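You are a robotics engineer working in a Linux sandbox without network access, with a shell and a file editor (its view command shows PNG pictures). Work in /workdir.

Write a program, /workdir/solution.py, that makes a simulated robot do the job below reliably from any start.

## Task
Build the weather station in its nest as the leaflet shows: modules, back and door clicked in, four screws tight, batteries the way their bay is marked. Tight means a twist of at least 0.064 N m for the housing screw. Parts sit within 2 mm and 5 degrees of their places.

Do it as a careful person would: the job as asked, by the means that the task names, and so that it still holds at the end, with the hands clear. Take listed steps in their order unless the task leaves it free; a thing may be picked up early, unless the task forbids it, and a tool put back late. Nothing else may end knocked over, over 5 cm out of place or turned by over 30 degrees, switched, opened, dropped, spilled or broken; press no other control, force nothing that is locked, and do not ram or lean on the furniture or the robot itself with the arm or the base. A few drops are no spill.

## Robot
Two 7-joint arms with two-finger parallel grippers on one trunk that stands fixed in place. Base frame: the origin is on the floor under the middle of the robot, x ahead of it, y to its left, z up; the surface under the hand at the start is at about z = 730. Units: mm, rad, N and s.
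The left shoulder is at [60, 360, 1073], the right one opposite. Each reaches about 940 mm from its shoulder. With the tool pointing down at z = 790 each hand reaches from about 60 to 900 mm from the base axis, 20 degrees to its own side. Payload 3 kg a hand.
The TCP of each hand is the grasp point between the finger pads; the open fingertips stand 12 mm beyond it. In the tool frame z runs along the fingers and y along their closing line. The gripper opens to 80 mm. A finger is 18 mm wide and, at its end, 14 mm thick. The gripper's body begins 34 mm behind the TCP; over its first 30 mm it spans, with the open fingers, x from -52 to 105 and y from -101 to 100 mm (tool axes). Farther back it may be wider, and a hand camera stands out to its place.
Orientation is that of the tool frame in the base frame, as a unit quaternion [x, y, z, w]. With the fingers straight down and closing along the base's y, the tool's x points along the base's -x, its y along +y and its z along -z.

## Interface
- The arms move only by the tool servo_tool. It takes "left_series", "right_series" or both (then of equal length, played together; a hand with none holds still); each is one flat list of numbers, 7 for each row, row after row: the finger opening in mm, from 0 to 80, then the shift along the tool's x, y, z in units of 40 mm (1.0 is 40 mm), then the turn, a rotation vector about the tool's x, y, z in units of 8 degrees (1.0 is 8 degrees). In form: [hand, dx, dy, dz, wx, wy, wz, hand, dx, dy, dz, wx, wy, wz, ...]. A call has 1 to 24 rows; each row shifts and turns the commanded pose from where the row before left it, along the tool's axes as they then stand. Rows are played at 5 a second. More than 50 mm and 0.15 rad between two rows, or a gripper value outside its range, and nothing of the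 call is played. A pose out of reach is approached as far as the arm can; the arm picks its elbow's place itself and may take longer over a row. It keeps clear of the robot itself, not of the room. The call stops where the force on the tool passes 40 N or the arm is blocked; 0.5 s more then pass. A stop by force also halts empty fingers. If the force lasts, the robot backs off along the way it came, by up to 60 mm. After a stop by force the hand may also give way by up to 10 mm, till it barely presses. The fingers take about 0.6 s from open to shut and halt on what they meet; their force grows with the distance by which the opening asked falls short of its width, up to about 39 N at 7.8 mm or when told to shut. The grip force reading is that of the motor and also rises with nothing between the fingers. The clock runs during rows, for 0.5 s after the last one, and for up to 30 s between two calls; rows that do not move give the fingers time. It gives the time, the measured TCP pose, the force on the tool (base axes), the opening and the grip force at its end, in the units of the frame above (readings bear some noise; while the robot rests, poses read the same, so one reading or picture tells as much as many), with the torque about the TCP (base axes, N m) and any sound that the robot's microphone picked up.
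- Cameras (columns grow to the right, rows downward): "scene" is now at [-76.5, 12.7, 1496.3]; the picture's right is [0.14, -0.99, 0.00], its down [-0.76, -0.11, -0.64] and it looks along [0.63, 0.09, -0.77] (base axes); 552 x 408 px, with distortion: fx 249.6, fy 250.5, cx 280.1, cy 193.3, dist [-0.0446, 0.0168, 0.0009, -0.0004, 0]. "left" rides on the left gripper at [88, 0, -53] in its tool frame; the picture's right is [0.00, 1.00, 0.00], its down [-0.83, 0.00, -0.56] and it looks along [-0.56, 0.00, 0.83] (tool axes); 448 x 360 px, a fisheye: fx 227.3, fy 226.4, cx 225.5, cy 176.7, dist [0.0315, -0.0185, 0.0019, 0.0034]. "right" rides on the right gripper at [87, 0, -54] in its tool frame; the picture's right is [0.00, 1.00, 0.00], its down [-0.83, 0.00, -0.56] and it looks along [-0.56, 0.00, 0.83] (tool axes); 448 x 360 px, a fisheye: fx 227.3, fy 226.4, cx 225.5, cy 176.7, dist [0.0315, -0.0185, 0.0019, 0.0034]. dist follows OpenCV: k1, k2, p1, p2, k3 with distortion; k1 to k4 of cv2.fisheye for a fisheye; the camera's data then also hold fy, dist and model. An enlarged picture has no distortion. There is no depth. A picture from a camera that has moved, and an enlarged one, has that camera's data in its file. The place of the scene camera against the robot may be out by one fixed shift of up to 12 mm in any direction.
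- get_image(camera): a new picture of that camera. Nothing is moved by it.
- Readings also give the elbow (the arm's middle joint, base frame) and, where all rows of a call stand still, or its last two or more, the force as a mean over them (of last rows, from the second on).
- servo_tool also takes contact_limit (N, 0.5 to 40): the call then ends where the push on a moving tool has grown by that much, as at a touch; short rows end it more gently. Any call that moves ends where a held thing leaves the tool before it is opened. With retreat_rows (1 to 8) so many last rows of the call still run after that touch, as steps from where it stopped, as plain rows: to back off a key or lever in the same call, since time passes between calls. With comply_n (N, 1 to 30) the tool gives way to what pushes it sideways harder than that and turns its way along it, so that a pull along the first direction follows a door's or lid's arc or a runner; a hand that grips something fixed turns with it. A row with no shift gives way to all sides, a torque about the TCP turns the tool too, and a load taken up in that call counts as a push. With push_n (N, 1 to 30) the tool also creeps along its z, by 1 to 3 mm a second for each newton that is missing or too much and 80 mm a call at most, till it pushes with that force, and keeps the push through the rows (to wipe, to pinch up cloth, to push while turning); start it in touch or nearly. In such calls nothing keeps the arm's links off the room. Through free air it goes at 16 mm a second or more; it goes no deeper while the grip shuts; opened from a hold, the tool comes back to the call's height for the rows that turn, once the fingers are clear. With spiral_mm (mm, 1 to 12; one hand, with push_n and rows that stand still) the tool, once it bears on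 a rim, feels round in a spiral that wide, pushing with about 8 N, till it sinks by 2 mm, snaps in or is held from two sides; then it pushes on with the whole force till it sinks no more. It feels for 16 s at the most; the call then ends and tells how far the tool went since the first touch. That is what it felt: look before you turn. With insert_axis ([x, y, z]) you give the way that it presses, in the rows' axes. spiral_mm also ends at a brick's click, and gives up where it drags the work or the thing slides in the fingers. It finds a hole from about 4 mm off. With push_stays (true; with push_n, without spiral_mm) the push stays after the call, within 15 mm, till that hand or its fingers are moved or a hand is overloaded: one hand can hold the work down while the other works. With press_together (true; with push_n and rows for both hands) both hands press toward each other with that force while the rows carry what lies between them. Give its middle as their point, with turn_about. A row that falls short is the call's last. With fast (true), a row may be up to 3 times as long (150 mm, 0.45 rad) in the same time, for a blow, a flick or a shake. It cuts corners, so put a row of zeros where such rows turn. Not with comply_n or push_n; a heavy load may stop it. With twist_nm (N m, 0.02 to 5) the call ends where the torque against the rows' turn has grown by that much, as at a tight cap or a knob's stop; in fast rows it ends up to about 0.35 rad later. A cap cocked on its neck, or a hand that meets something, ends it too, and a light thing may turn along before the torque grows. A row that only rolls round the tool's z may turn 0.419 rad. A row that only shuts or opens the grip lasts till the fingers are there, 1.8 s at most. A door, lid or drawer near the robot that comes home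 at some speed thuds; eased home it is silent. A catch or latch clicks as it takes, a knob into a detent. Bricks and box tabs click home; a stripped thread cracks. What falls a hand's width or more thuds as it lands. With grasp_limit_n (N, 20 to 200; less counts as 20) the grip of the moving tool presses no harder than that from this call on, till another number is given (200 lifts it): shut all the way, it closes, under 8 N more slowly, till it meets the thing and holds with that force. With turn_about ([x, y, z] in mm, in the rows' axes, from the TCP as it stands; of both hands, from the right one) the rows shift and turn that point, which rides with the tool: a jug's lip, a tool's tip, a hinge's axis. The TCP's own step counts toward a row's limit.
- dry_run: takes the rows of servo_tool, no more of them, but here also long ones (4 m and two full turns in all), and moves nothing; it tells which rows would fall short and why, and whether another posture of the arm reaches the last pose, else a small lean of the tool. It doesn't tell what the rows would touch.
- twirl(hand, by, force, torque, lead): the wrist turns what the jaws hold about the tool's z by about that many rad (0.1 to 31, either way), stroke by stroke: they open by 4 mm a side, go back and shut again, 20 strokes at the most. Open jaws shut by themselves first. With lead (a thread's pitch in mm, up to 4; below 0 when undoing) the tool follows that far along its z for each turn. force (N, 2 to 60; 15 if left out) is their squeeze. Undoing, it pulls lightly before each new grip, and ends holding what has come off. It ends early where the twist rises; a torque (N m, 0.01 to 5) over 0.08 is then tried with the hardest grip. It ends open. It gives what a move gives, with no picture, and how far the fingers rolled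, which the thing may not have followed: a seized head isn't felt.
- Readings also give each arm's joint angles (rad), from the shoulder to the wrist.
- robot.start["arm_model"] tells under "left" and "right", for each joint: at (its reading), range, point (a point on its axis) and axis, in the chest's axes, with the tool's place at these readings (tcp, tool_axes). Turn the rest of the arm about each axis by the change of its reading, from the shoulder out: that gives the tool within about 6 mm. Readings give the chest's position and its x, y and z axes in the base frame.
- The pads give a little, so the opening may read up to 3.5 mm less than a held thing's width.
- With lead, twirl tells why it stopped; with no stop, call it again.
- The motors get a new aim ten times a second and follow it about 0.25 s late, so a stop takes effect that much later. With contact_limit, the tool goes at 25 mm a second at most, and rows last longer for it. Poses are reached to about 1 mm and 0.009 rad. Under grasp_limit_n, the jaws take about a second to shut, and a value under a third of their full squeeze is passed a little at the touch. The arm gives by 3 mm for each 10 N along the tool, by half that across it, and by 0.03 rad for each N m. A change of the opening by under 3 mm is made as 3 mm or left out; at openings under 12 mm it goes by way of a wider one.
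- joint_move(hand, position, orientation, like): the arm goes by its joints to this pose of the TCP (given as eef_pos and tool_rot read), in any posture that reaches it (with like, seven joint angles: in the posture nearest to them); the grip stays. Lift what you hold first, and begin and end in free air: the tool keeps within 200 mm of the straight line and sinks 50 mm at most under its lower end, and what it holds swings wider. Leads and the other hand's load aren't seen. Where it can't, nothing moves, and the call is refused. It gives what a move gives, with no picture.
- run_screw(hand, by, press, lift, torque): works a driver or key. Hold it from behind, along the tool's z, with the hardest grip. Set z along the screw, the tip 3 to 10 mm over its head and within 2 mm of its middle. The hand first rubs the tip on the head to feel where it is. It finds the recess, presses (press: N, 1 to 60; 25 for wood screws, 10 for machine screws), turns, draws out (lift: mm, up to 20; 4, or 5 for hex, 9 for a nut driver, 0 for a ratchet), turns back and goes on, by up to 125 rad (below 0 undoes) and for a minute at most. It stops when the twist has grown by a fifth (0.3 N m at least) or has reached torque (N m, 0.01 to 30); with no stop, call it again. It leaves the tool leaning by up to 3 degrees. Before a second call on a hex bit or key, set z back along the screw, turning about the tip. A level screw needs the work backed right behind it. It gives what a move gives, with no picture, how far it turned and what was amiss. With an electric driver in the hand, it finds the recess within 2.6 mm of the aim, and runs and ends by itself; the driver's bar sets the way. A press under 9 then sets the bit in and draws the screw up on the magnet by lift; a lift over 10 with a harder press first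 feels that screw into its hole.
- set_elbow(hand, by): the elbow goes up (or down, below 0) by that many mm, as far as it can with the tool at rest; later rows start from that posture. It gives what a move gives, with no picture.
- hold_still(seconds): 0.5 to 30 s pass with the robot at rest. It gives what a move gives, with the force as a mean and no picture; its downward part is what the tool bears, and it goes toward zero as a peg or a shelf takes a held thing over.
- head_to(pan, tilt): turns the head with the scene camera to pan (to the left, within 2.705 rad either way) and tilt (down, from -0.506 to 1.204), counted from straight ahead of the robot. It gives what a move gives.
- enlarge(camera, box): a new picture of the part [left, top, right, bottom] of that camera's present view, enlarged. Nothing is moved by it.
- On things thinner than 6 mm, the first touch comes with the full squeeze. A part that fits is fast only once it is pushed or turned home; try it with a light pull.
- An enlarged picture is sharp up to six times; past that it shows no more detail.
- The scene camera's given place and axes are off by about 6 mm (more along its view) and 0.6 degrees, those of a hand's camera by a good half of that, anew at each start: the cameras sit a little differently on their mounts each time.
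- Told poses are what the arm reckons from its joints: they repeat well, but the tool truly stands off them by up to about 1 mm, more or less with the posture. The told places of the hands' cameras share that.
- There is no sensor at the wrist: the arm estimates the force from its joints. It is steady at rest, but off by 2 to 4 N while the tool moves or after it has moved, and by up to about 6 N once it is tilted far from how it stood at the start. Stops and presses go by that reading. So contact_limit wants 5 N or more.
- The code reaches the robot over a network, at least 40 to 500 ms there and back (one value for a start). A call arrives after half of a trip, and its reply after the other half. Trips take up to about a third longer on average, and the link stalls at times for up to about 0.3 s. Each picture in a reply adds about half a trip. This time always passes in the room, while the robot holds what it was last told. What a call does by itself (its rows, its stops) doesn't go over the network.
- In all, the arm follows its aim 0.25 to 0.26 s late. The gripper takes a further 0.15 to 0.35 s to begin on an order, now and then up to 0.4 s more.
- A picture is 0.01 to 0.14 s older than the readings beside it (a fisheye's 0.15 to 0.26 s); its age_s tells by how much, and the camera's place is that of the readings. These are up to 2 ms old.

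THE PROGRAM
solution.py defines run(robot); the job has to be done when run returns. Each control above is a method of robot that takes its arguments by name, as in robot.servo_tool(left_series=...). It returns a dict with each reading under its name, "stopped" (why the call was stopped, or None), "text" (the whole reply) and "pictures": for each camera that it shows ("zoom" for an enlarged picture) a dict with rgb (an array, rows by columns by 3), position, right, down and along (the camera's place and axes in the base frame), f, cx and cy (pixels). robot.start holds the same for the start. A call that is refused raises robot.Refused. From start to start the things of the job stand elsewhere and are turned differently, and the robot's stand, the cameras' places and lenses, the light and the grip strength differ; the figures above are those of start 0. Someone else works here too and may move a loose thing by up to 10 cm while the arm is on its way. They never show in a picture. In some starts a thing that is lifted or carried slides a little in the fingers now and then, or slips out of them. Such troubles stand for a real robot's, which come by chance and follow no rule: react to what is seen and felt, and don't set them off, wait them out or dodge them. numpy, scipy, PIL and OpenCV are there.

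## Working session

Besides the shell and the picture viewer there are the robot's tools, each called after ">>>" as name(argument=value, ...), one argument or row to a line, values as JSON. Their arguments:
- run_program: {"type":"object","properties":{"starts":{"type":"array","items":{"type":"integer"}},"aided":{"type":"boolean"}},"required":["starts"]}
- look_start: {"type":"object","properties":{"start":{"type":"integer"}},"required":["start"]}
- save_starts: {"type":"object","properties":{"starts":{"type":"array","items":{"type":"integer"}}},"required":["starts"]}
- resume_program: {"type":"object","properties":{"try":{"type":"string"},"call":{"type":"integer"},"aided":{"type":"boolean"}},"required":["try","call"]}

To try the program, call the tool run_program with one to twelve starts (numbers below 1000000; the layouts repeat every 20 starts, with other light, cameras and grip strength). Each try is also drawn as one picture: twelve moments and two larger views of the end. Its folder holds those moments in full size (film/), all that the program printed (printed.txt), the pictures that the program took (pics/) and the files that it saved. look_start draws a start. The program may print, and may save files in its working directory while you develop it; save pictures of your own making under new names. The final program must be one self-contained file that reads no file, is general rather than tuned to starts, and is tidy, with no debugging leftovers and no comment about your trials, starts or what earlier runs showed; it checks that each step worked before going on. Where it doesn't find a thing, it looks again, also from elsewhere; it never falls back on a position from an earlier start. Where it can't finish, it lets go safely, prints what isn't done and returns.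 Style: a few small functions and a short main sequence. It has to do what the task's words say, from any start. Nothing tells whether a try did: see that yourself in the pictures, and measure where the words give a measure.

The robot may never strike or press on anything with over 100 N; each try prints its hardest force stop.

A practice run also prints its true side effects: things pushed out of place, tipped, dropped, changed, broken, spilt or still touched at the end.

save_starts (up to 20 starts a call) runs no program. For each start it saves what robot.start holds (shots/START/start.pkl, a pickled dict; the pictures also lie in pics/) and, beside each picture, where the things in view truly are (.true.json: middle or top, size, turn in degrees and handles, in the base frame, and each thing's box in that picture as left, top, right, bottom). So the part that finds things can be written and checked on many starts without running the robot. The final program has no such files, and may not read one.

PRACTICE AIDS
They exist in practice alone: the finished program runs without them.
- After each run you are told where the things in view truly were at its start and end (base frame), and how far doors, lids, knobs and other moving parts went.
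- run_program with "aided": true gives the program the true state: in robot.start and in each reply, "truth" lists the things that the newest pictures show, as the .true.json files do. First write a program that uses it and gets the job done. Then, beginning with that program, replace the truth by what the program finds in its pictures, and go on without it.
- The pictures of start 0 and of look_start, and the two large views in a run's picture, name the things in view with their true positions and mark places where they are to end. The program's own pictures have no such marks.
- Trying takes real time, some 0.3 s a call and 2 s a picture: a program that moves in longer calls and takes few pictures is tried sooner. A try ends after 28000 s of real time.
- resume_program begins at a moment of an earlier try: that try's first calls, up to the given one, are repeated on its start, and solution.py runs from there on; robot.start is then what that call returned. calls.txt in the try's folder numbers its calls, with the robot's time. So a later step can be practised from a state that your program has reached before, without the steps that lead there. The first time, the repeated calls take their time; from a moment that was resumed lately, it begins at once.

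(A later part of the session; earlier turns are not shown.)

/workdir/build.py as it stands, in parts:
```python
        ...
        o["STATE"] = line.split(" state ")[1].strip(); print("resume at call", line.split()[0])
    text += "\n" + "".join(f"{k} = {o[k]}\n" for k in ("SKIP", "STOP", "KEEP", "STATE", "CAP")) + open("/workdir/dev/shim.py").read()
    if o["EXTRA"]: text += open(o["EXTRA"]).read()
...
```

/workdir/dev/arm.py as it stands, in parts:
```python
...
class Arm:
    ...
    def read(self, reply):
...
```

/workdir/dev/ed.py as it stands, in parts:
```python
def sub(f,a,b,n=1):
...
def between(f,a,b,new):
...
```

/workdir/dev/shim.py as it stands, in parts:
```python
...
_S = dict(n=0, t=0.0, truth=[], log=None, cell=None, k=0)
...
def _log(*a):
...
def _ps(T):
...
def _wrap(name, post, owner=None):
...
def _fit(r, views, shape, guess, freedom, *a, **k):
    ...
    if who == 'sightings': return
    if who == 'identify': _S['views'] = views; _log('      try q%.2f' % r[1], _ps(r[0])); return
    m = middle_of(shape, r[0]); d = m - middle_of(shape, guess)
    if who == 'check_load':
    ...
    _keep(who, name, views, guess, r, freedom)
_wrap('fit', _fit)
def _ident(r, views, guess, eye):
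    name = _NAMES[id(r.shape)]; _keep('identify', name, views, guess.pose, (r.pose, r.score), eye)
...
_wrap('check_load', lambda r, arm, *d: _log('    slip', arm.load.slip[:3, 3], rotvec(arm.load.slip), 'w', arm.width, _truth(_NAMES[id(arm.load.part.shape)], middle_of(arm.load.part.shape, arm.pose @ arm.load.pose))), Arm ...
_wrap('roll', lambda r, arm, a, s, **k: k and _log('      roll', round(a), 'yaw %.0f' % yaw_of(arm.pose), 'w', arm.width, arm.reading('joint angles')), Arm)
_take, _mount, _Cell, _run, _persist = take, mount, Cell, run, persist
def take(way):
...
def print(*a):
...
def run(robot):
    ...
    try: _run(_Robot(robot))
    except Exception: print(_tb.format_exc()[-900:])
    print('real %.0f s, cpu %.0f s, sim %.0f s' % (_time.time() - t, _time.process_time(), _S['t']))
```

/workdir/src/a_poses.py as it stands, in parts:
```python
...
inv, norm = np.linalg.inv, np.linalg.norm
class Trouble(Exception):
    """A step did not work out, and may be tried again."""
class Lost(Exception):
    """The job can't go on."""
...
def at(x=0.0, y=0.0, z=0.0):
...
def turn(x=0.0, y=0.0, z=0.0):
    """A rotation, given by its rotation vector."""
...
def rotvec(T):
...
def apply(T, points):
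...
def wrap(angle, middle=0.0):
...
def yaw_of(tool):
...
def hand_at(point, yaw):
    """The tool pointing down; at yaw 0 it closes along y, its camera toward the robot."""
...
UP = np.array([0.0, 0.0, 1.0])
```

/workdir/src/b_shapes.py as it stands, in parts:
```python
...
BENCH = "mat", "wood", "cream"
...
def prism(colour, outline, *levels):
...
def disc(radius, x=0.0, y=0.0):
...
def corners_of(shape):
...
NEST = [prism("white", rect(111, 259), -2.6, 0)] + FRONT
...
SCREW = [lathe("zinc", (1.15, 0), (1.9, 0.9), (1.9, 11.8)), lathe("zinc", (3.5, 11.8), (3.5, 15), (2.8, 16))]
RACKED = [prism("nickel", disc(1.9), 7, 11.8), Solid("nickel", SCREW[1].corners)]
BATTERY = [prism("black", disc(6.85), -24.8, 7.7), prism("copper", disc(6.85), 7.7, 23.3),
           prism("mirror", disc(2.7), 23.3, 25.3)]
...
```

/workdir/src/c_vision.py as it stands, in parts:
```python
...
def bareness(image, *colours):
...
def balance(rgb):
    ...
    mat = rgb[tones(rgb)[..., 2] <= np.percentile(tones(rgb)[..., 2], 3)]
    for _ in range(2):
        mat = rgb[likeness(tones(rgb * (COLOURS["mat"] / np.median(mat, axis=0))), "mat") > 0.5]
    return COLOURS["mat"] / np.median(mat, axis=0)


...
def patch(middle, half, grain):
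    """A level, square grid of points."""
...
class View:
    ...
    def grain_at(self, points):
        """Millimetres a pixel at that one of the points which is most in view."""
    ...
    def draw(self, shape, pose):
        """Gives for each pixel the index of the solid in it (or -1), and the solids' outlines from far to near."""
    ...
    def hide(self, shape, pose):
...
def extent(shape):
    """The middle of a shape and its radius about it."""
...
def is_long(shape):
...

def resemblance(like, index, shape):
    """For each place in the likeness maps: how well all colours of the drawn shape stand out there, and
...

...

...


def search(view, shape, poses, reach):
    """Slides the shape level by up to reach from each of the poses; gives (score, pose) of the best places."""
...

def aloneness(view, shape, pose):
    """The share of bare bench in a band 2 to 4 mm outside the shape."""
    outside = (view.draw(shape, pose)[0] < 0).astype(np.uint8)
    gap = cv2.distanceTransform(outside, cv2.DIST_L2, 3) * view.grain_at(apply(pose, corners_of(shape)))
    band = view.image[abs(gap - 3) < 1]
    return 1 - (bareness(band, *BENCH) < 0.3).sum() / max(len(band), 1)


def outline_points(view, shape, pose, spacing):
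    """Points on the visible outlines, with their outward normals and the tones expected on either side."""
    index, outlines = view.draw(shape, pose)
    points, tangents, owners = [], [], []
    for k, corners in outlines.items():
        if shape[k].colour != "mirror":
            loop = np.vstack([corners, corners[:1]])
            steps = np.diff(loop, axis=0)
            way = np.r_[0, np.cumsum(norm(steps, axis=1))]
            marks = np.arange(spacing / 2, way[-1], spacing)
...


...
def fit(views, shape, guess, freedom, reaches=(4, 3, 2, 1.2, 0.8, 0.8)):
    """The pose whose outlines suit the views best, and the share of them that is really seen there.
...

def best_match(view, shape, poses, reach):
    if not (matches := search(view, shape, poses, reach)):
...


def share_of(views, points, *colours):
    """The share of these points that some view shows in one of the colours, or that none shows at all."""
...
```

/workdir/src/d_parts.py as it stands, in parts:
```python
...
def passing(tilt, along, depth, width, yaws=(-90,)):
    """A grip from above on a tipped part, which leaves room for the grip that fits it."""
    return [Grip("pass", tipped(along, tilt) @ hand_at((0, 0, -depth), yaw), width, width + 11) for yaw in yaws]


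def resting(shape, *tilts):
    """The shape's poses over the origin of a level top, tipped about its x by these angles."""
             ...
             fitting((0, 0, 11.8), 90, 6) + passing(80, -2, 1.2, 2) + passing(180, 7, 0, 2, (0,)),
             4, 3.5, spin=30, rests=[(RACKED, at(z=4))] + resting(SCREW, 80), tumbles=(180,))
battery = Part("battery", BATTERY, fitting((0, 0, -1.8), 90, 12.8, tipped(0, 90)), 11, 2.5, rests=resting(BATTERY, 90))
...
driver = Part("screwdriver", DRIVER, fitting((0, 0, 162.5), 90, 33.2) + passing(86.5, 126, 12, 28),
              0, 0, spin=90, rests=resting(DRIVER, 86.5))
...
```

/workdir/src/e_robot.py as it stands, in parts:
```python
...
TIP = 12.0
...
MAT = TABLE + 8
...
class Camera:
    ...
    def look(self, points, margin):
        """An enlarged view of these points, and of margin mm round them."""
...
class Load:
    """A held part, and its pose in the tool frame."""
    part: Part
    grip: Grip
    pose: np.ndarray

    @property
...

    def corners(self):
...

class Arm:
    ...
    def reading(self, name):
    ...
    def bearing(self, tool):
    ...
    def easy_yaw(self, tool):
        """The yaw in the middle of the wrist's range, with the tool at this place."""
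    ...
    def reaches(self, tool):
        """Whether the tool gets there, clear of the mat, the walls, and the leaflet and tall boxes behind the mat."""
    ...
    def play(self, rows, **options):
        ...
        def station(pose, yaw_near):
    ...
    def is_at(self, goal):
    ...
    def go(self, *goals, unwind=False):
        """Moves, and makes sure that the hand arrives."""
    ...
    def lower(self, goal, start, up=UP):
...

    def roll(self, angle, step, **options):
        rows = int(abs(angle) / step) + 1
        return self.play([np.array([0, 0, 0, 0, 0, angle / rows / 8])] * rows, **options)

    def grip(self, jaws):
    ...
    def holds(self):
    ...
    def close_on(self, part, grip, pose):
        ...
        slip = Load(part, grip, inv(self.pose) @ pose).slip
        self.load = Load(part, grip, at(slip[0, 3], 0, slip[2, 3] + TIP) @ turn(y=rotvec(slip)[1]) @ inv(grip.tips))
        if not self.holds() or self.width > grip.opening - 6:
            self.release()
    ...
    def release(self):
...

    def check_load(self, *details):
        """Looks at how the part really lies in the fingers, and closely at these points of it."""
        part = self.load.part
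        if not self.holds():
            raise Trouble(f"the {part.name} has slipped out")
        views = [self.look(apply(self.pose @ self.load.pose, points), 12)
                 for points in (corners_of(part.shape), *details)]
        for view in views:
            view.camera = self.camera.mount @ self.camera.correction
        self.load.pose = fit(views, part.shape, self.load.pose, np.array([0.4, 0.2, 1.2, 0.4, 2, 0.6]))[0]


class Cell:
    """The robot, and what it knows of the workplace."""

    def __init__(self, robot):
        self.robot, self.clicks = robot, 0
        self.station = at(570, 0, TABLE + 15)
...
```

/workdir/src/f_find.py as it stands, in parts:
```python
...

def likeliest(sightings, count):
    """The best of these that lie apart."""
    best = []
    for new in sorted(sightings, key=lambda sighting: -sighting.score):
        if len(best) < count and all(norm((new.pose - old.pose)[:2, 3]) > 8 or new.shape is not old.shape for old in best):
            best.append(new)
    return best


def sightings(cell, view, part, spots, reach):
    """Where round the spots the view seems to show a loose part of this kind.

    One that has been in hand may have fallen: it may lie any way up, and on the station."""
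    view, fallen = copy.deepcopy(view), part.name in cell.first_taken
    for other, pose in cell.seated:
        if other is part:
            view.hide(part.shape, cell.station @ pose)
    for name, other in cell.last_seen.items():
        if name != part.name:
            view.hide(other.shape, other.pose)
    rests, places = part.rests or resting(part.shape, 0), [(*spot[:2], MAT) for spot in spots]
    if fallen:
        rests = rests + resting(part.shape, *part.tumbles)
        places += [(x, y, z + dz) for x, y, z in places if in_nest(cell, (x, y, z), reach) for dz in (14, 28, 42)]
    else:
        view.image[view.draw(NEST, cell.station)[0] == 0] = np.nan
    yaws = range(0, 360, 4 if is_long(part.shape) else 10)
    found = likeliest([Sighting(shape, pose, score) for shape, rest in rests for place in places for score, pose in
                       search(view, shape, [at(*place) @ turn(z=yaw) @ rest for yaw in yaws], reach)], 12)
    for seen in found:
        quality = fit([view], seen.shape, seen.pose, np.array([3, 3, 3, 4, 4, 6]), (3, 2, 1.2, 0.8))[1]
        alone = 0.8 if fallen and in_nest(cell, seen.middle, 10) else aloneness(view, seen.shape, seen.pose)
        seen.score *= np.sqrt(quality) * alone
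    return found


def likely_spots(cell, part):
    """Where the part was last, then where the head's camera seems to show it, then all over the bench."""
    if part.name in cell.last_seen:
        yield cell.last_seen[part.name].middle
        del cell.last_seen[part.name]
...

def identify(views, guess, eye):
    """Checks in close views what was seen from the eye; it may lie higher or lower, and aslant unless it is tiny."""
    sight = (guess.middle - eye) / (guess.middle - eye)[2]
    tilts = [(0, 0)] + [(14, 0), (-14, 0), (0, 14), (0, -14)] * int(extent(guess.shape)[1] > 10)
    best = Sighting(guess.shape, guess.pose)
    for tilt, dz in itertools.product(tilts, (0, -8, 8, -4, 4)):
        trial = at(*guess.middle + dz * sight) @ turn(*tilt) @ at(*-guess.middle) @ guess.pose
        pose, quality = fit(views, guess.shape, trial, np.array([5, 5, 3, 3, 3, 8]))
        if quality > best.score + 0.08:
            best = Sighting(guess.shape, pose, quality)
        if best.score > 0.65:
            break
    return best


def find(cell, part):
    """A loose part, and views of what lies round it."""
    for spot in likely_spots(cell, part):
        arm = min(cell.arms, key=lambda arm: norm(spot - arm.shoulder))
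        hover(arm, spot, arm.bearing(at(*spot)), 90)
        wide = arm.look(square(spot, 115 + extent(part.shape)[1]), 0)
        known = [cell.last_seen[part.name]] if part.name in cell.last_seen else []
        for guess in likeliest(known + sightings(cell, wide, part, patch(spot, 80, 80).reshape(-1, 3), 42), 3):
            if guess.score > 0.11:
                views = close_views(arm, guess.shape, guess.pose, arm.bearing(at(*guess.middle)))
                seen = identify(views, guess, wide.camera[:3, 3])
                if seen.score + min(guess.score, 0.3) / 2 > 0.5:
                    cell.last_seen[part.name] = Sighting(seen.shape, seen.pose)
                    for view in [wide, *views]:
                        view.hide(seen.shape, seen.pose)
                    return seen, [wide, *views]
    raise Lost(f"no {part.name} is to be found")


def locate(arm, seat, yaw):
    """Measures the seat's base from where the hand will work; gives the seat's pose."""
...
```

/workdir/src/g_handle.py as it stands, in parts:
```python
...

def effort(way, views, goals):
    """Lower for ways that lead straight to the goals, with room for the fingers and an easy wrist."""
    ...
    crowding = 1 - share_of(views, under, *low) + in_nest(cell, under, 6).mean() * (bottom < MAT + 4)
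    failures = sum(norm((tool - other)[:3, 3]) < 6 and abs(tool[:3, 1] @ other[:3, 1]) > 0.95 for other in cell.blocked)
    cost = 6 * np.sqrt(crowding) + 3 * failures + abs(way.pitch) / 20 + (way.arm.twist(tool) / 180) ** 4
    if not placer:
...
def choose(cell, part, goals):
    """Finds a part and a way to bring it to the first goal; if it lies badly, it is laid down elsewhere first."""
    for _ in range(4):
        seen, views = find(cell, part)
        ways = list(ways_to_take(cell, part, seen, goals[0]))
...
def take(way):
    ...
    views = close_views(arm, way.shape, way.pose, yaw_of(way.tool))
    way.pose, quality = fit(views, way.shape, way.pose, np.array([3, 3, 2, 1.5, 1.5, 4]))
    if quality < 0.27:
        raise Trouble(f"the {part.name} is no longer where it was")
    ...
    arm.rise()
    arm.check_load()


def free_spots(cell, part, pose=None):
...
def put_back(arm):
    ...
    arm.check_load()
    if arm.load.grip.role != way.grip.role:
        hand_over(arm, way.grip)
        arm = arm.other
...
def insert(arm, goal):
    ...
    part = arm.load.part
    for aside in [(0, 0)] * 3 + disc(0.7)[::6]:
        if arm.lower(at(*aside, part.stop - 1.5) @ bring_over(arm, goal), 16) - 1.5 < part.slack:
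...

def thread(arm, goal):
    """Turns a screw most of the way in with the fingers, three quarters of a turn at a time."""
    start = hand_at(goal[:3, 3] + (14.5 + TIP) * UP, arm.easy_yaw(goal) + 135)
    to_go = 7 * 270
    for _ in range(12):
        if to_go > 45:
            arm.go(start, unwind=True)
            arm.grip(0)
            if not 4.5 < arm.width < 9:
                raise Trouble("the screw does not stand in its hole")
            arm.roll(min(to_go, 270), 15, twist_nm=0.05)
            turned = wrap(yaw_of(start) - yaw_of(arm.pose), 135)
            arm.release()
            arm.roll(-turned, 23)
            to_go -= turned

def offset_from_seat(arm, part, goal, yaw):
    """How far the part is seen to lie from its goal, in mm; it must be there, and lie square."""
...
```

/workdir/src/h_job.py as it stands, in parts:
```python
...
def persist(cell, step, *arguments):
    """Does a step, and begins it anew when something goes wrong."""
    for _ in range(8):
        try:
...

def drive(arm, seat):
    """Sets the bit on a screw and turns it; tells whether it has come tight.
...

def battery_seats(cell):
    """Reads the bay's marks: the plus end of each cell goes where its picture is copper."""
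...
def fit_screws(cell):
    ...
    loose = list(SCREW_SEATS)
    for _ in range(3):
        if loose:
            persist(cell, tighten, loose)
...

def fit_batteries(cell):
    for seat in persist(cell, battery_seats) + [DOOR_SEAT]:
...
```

```bash
cd /workdir && rm -rf src_bak2 && cp -r src src_bak2 && cat > /tmp/e1.py <<'EOF'
exec(open('/workdir/dev/ed.py').read())
# shapes
between('src/b_shapes.py','BATTERY = ','DOOR = ','''BATTERY = [prism("black", disc(7.1), -24.6, 7.7), prism("copper", disc(7.1), 7.7, 23.1),
           prism("mirror", disc(2.7), 23.1, 25.3)]
''')
# vision
sub('src/c_vision.py','''def resemblance(''','''def is_tiny(shape):
    return extent(shape)[1] < 10


def resemblance(''')
between('src/c_vision.py','def aloneness','def outline_points','''def aloneness(view, shape, pose):
    """The share of bare bench in a band just outside the shape.

    A tiny one must instead stand out from a band that is even, whatever it lies on."""
    outside = view.draw(shape, pose)[0] < 0
    gap = cv2.distanceTransform(np.uint8(outside), cv2.DIST_L2, 3) * view.grain_at(apply(pose, corners_of(shape)))
    band = view.image[(abs(gap - 2.5) < 1) & np.isfinite(view.image[..., 0])]
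    if not len(band) or outside.all():
        return 0.0
    if not is_tiny(shape):
        return np.mean(bareness(band, *BENCH) > 0.3)
    ground = np.median(band, axis=0)
    return (np.mean(norm((band - ground) / (0.25, 0.06, 0.06), axis=1) < 1)
            * np.mean(norm((view.image[~outside] - ground) / (0.15, 0.06, 0.06), axis=1) > 1))


''')
sub('src/c_vision.py','''def best_match(''','''def best_fit(views, shape, guesses, freedom):
    """The fit from the first guess that turns out well; a later one must be clearly better to count."""
    best = guesses[0], 0.0
    for guess in guesses:
        if best[1] < 0.65 and (new := fit(views, shape, guess, freedom))[1] > best[1] + 0.08:
            best = new
    return best


def best_match(''')
# parts
sub('src/d_parts.py','''hand_at((0, 0, -depth), yaw), width, width + 11) for yaw in yaws]''','''hand_at((0, 0, -depth), yaw), width, width + 11, 1.5) for yaw in yaws]''')
sub('src/d_parts.py','''resting(SCREW, 80), tumbles=(180,))''','''resting(SCREW, 80), tumbles=(0, 180))''')
# robot
sub('src/e_robot.py','''    """A held part, and its pose in the tool frame."""
    part: Part
    grip: Grip
    pose: np.ndarray
''','''    """A held part, and its pose in the tool frame: now, and as it was gripped."""
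    part: Part
    grip: Grip
    pose: np.ndarray
    gripped: np.ndarray = None
''')
sub('src/e_robot.py','''        for _ in range(2):
            if not self.is_at(goals[-1]):''','''        for _ in range(4):
            if not self.is_at(goals[-1]):''')
sub('src/e_robot.py','''        self.load = Load(part, grip, at(slip[0, 3], 0, slip[2, 3] + TIP) @ turn(y=rotvec(slip)[1]) @ inv(grip.tips))
''','''        held = at(slip[0, 3], 0, slip[2, 3] + TIP) @ turn(y=rotvec(slip)[1]) @ inv(grip.tips)
        self.load = Load(part, grip, held, held)
''')
between('src/e_robot.py','    def check_load','class Cell','''    def check_load(self, *details):
        """Looks at how the part really lies in the fingers, and closely at these points of it; tells if that is clear."""
        load = self.load
        if not self.holds():
            raise Trouble(f"the {load.part.name} has slipped out")
        views = [self.look(apply(self.pose @ load.pose, points), 12) for points in (corners_of(load.part.shape), *details)]
        for view in views:
            view.camera = self.camera.mount @ self.camera.correction
        slides = [at(), at(z=5), at(z=10), turn(x=2), turn(x=-2), turn(y=4), turn(y=-4), turn(y=12), turn(y=-12)]
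        guesses = [load.gripped] + [slide @ load.pose for slide in slides if not is_tiny(load.part.shape)]
        pose, quality = best_fit(views, load.part.shape, guesses, np.array([0.4, 0.2, 1.2, 0.4, 2, 0.6]))
        if quality > 0.35:
            load.pose = pose
        return quality > 0.35 or is_tiny(load.part.shape)


''')
# find
between('src/f_find.py','def likeliest','def likely_spots','''def likeliest(sightings, count):
    """The best of these that lie apart."""
    best = []
    for new in sorted(sightings, key=lambda sighting: -sighting.score):
        if len(best) < count and all(norm((new.middle - old.middle)[:2]) > 8 for old in best):
            best.append(new)
    return best


def leeway(shape):
    """How far a guess at a loose thing may be out. A tiny one shows too little to tell its height and slant."""
    return np.array([4, 4, 0.1, 0.3, 0.3, 8] if is_tiny(shape) else [4, 4, 3, 3, 3, 6])


def sightings(cell, view, part, spots, reach):
    """Where round the spots the view seems to show a loose part of this kind.

    One that has been in hand may have fallen: it may lie any way up, and on the station."""
    view, fallen = copy.deepcopy(view), part.name in cell.first_taken
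    for other, pose in cell.seated:
        if other is part:
            view.hide(part.shape, cell.station @ pose)
    for name, other in cell.last_seen.items():
        if name != part.name:
            view.hide(other.shape, other.pose)
    rests, places = part.rests or resting(part.shape, 0), [(*spot[:2], MAT) for spot in spots]
    if fallen:
        rests = rests + resting(part.shape, *part.tumbles)
        places += [(x, y, z + dz) for x, y, z in places if in_nest(cell, (x, y, z), reach) for dz in (14, 28, 42)]
    else:
        view.image[view.draw(NEST, cell.station)[0] == 0] = np.nan
    found = []
    for shape, rest in rests:
        yaws = range(0, 360, 4 if is_long(shape) else 10)
        matches = [Sighting(shape, pose, score) for place in places for score, pose in
                   search(view, shape, [at(*place) @ turn(z=yaw) @ rest for yaw in yaws], reach)]
        for seen in likeliest(matches, 25):
            on_station = fallen and in_nest(cell, seen.middle, 10)
            seen.score *= 0.8 if on_station and not is_tiny(shape) else aloneness(view, shape, seen.pose)
            found += [seen] * (shape is not RACKED or not on_station)
    found = sorted(found, key=lambda seen: -seen.score)[:12]
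    for seen in found:
        seen.score *= np.sqrt(fit([view], seen.shape, seen.pose, np.array([3, 3, 3, 4, 4, 6]), (3, 2, 1.2, 0.8))[1])
    return found


''')
between('src/f_find.py','def identify','def locate','''def identify(views, guess, eye):
    """Checks in close views what was seen from the eye; it may lie higher or lower, and aslant unless it is tiny."""
    shape, middle = guess.shape, guess.middle
    sight = (middle - eye) / (middle - eye)[2]
    tilts = [(0, 0)] if is_tiny(shape) else [(0, 0), (14, 0), (-14, 0), (0, 14), (0, -14)]
    trials = [at(*middle + dz * sight) @ turn(*tilt) @ at(*-middle) @ guess.pose for tilt in tilts for dz in (0, -8, 8, 4)]
    pose, quality = best_fit(views, shape, trials, leeway(shape))
    if is_tiny(shape):
        quality *= 1.5 * np.mean([aloneness(view, shape, pose) for view in views])
    return Sighting(shape, pose, quality + min(guess.score, 0.3) / 2)


def find(cell, part):
    """A loose part, and views of what lies round it."""
    for spot in likely_spots(cell, part):
        arm = min(cell.arms, key=lambda arm: norm(spot - arm.shoulder))
        hover(arm, spot, arm.bearing(at(*spot)), 90)
        wide = arm.look(square(spot, 115 + extent(part.shape)[1]), 0)
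        guesses = [cell.last_seen[part.name]] if part.name in cell.last_seen else []
        guesses += sightings(cell, wide, part, patch(spot, 80, 80).reshape(-1, 3), 42)
        for guess in likeliest([guess for guess in guesses if guess.score > 0.1], 3):
            views = close_views(arm, guess.shape, guess.pose, arm.bearing(at(*guess.middle)))
            seen = max((identify(views, rival, wide.camera[:3, 3]) for rival in guesses
                        if norm((rival.middle - guess.middle)[:2]) < 12), key=lambda seen: seen.score)
            if seen.score > 0.5:
                cell.last_seen[part.name] = Sighting(seen.shape, seen.pose)
                for view in [wide, *views]:
                    view.hide(seen.shape, seen.pose)
                return seen, [wide, *views]
    raise Lost(f"no {part.name} is to be found")


''')
# handle
between('src/g_handle.py','def effort','    failures = ','''def crowding(way, views):
    """The share of the room for the fingers that other things take up; they are wider further up."""
    cell, gap = way.arm.cell, way.grip.opening / 2
    tips, knuckles = (apply(way.tool, [(x, side * (gap + y), z) for x in range(-10, 11, 5) for y in span for side in (-1, 1)])
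                      for span, z in ((range(-1, 16, 2), TIP), (range(0, 43, 6), -6)))
    bottom = apply(way.pose, corners_of(way.shape))[:, 2].min()
    if bottom < MAT + 4 and in_nest(cell, tips, 6).any():
        return 0.5
    for name, other in cell.last_seen.items():
        points = apply(inv(other.pose), knuckles)
        if name != way.part.name and any(((points > solid.corners.min(0)) & (points < solid.corners.max(0))).all(1).any()
                                         for solid in other.shape):
            return 0.5
    low = [colour for colour, top in (("wood", 0), ("mat", MAT), ("cream", MAT + 10)) if top < bottom + 4]
    return 1 - share_of(views, tips, *low)


def effort(way, views, goals):
    """Lower for ways that lead straight to the goals, with room for the fingers and an easy wrist."""
    tool, placer, cell = way.tool, way.placer, way.arm.cell
''')
sub('src/g_handle.py','6 * np.sqrt(crowding) +','6 * np.sqrt(crowding(way, views)) +')
sub('src/g_handle.py','''fit(views, way.shape, way.pose, np.array([3, 3, 2, 1.5, 1.5, 4]))
    if quality < 0.27:''','''fit(views, way.shape, way.pose, leeway(way.shape) * 0.6)
    if quality < 0.25:''')
sub('src/g_handle.py','''    if arm.load.grip.role != way.grip.role:
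''','''    if (arm.load.grip.role, way.grip.role) == ("fit", "pass"):
''')
sub('src/g_handle.py','''    arm.check_load()
    slip = arm.load.slip
    if abs(slip[0, 3]) > 5 or''','''    clear = arm.check_load()
    slip = arm.load.slip
    if not clear or abs(slip[0, 3]) > 5 or''')
sub('src/g_handle.py','''[(0, 0)] * 3 + disc(0.7)[::6]:''','''[(0, 0)] * 2 + disc(0.8)[::6] + disc(1.6)[2::4]:''')
between('src/g_handle.py','def thread','def offset_from_seat','''def thread(arm, goal):
    """Turns a screw most of the way in with the fingers, three quarters of a turn at a time."""
    start = hand_at(goal[:3, 3] + (14.5 + TIP) * UP, arm.easy_yaw(goal) + 135)
    for _ in range(6):
        arm.go(start, unwind=True)
        arm.grip(0)
        if not 4.5 < arm.width < 9:
            raise Trouble("the screw does not stand in its hole")
        arm.roll(270, 15)
        arm.release()
        arm.roll(-wrap(yaw_of(start) - yaw_of(arm.pose), 135), 23)


''')
sub('src/e_robot.py','''    def roll(self, angle, step, **options):
        rows = int(abs(angle) / step) + 1
        return self.play([np.array([0, 0, 0, 0, 0, angle / rows / 8])] * rows, **options)''','''    def roll(self, angle, step):
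        rows = int(abs(angle) / step) + 1
        self.play([np.array([0, 0, 0, 0, 0, angle / rows / 8])] * rows)''')
# job
sub('src/h_job.py','for _ in range(8):','for _ in range(12):')
between('src/h_job.py','def drive','def battery_seats','''def drive(arm, seat, aside):
    """Sets the bit on a screw and turns it; gives why that ended, if it did before all turns were made.

    The dark bit is first measured beside the station, where the bench is bright."""
    beside = arm.cell.station @ at(-85, seat.pose[1, 3])
    yaw = arm.easy_yaw(beside) + 30
    hover(arm, beside[:3, 3], yaw)
    if not arm.check_load([(0, 0, 5)]) or norm(arm.load.pose[:2, 3]) > 12 or arm.load.slip[2, 3] > 10:
        raise Trouble("the screwdriver has slid in the fingers")
    over_head = apply(locate(arm, seat, yaw), (0, 0, 16 + 7))
    arm.lower(hand_at(over_head, yaw) @ at(*aside) @ at(*-arm.load.pose[:3, 3]), 3)
    return arm.cell.call("run_screw", hand=arm.name, by=15, press=10, lift=4, torque=0.08)["stopped"]


def tighten(arm, seat):
    """Drives a screw till the twist rises; where the bit misses its recess, the aim is shifted a little."""
    aims = [(0, 0), (0, 0), (-1.5, 0), (1.5, 0), (0, 0)]
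    for _ in range(10):
        stopped = drive(arm, seat, aims[0])
        if "twist has grown" in str(stopped):
            return
        aims = aims[bool(stopped):]
        if not aims:
            break
    raise Trouble("a screw does not come tight")


def tighten_all(cell, loose):
    """Tightens those of the loose screws that one hand reaches."""
    goals = [cell.station @ seat.base.pose @ seat.pose @ at(z=20) for seat in loose]
    way = choose(cell, driver, goals)
    fetch(way)
    for seat, goal in list(zip(loose, goals)):
        if way.placer.reaches(planned_tool(way.placer, way, goal)):
            tighten(way.placer, seat)
            loose[:] = [other for other in loose if other is not seat]


def return_driver(cell):
    """Sees to it that the screwdriver lies where it lay at first."""
    ends = [(0, 0, 0), (0, 0, 200)]
    for _ in range(3):
        way = choose(cell, driver, [cell.station @ at(z=50)])
        if norm(apply(way.pose, ends) - apply(cell.first_taken[driver.name].pose, ends), axis=1).max() < 25:
            return
        take(way)
        put_back(way.arm)
    raise Trouble("the screwdriver is not in its place")


''')
between('src/h_job.py','    for _ in range(3):\n        if loose:','def fit_batteries','''    while loose:
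        persist(cell, tighten_all, loose)
    persist(cell, return_driver)


''')
# shim
sub('dev/shim.py',"    if who == 'identify': _S['views'] = views; _log('      try q%.2f' % r[1], _ps(r[0])); return\n","    if who == 'best_fit': _log('      try q%.2f' % r[1], _ps(r[0])); return\n    if who == 'identify': return\n")
sub('dev/shim.py',"_wrap('fit', _fit)","_wrap('fit', _fit)\n_wrap('best_fit', _fit)")
sub('dev/shim.py',"    m = middle_of(shape, r[0]); d =","    if isinstance(guess, list): guess = guess[0]\n    m = middle_of(shape, r[0]); d =")
between('dev/shim.py',"_wrap('roll'","_take, _mount","""_wrap('roll', lambda r, arm, a, s: a > 0 and abs(arm.reading('wrist_torque')[2]) > .45 and _log('      roll', round(a), 'yaw %.0f' % yaw_of(arm.pose), 'w', arm.width, arm.reading('wrist_torque'), arm.reading('joint angles')), Arm)
def _drove(r, arm, seat, aside):
    tip = inv(arm.cell.station @ seat.base.pose @ seat.pose @ at(z=16)) @ arm.pose @ arm.load.pose
    yaw = arm.easy_yaw(arm.cell.station @ at(-85, seat.pose[1, 3])) + 30
    T = [t for t in _S['truth'] if 'housing screw' in t['name'] and 'rest' not in t['name']]
    g = (arm.cell.station @ seat.base.pose @ seat.pose)[:3, 3]
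    _log('  DROVE', seat.pose[:2, 3], 'aside', aside, 'tip in tool axes', tip[:3, 3] @ hand_at((0, 0, 0), yaw)[:3, :3], r, 'true', min(T, key=lambda t: norm(t['centre'] - g))['centre'] if T else '')
_wrap('drive', _drove)
""")
sub('dev/shim.py',"    except Exception: print(_tb.format_exc()[-900:])","    except SystemError: print('dev cap')\n    except Exception: print(_tb.format_exc()[-900:])")
EOF
python3 /tmp/e1.py && python3 build.py dev SKIP=7 CAP=2400 && cat dev/t1.py | head -40
```

```text
1592 lines
# offline: choice of way for the crowded screws
exec(open('/workdir/dev/k.py').read())
import time
class FakeArm(Arm):
    def __init__(s,cell,name,side): s.cell,s.name,s.side=cell,name,side; s.shoulder=np.array([60,360*side,1073]); s.jaws=30; s.load=None
class C: pass
ims=[]
for run,part,ns in (('052_start207',screw,None),('052_start209',screw,None),('052_start205',pressure,None),('052_start217',glass,None),('052_start203',screw,None),('052_start210',screw,None)):
    R=records(run); last=None; done=[]
    for r in R:
        if r['who']=='locate' and r['name']=='FRONT': station=r['result'][0]
        if r['who']=='matches': last=r
        if r['who']=='identify' and r['name'] in {'screw':('SCREW','RACKED'),'pressure module':('PRESSURE',),'display glass':('GLASS',)}[part.name] and r['result'][1]>.4:
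            seen=Sighting(globals()[r['name']],r['result'][0])
            if any(norm(seen.middle-d)<5 for d in done) or r['k']==0 and not done and done.append(seen.middle) is None: continue
            done.append(seen.middle)
            cell=C(); cell.station=station; cell.blocked=[]; cell.arms=[FakeArm(cell,'left',1),FakeArm(cell,'right',-1)]
            views=[load(v) for v in last['views']+r['views']]; show=load(r['views'][0])
            for v in views: v.hide(seen.shape,seen.pose)
            t=time.time(); goal=station@at(0,0,23); ways=list(ways_to_take(cell,part,seen,goal)); e=[effort(w,views,[goal]) for w in ways]; w=ways[int(np.argmin(e))]
            d=min([x for x,ww in zip(e,ways) if ww.placer] or [99])
            im=overlay(show,size=300,text='%s %d %s %.1f d%.1f'%(run[-3:],r['n'],w.grip.role,min(e),d)); k=300/show.image.shape[0]
            for s in(-1,1): cv2.polylines(im,[np.int32(show.project(apply(w.tool,[(x,s*(w.grip.opening/2+y),TIP) for x,y in((-9,0),(9,0),(9,14),(-9,14))]))*k)],True,(0,0,255))
            ims.append(im); print(run,r['n'],len(ways),'%.1fs'%(time.time()-t))
sheet(ims,6)
```

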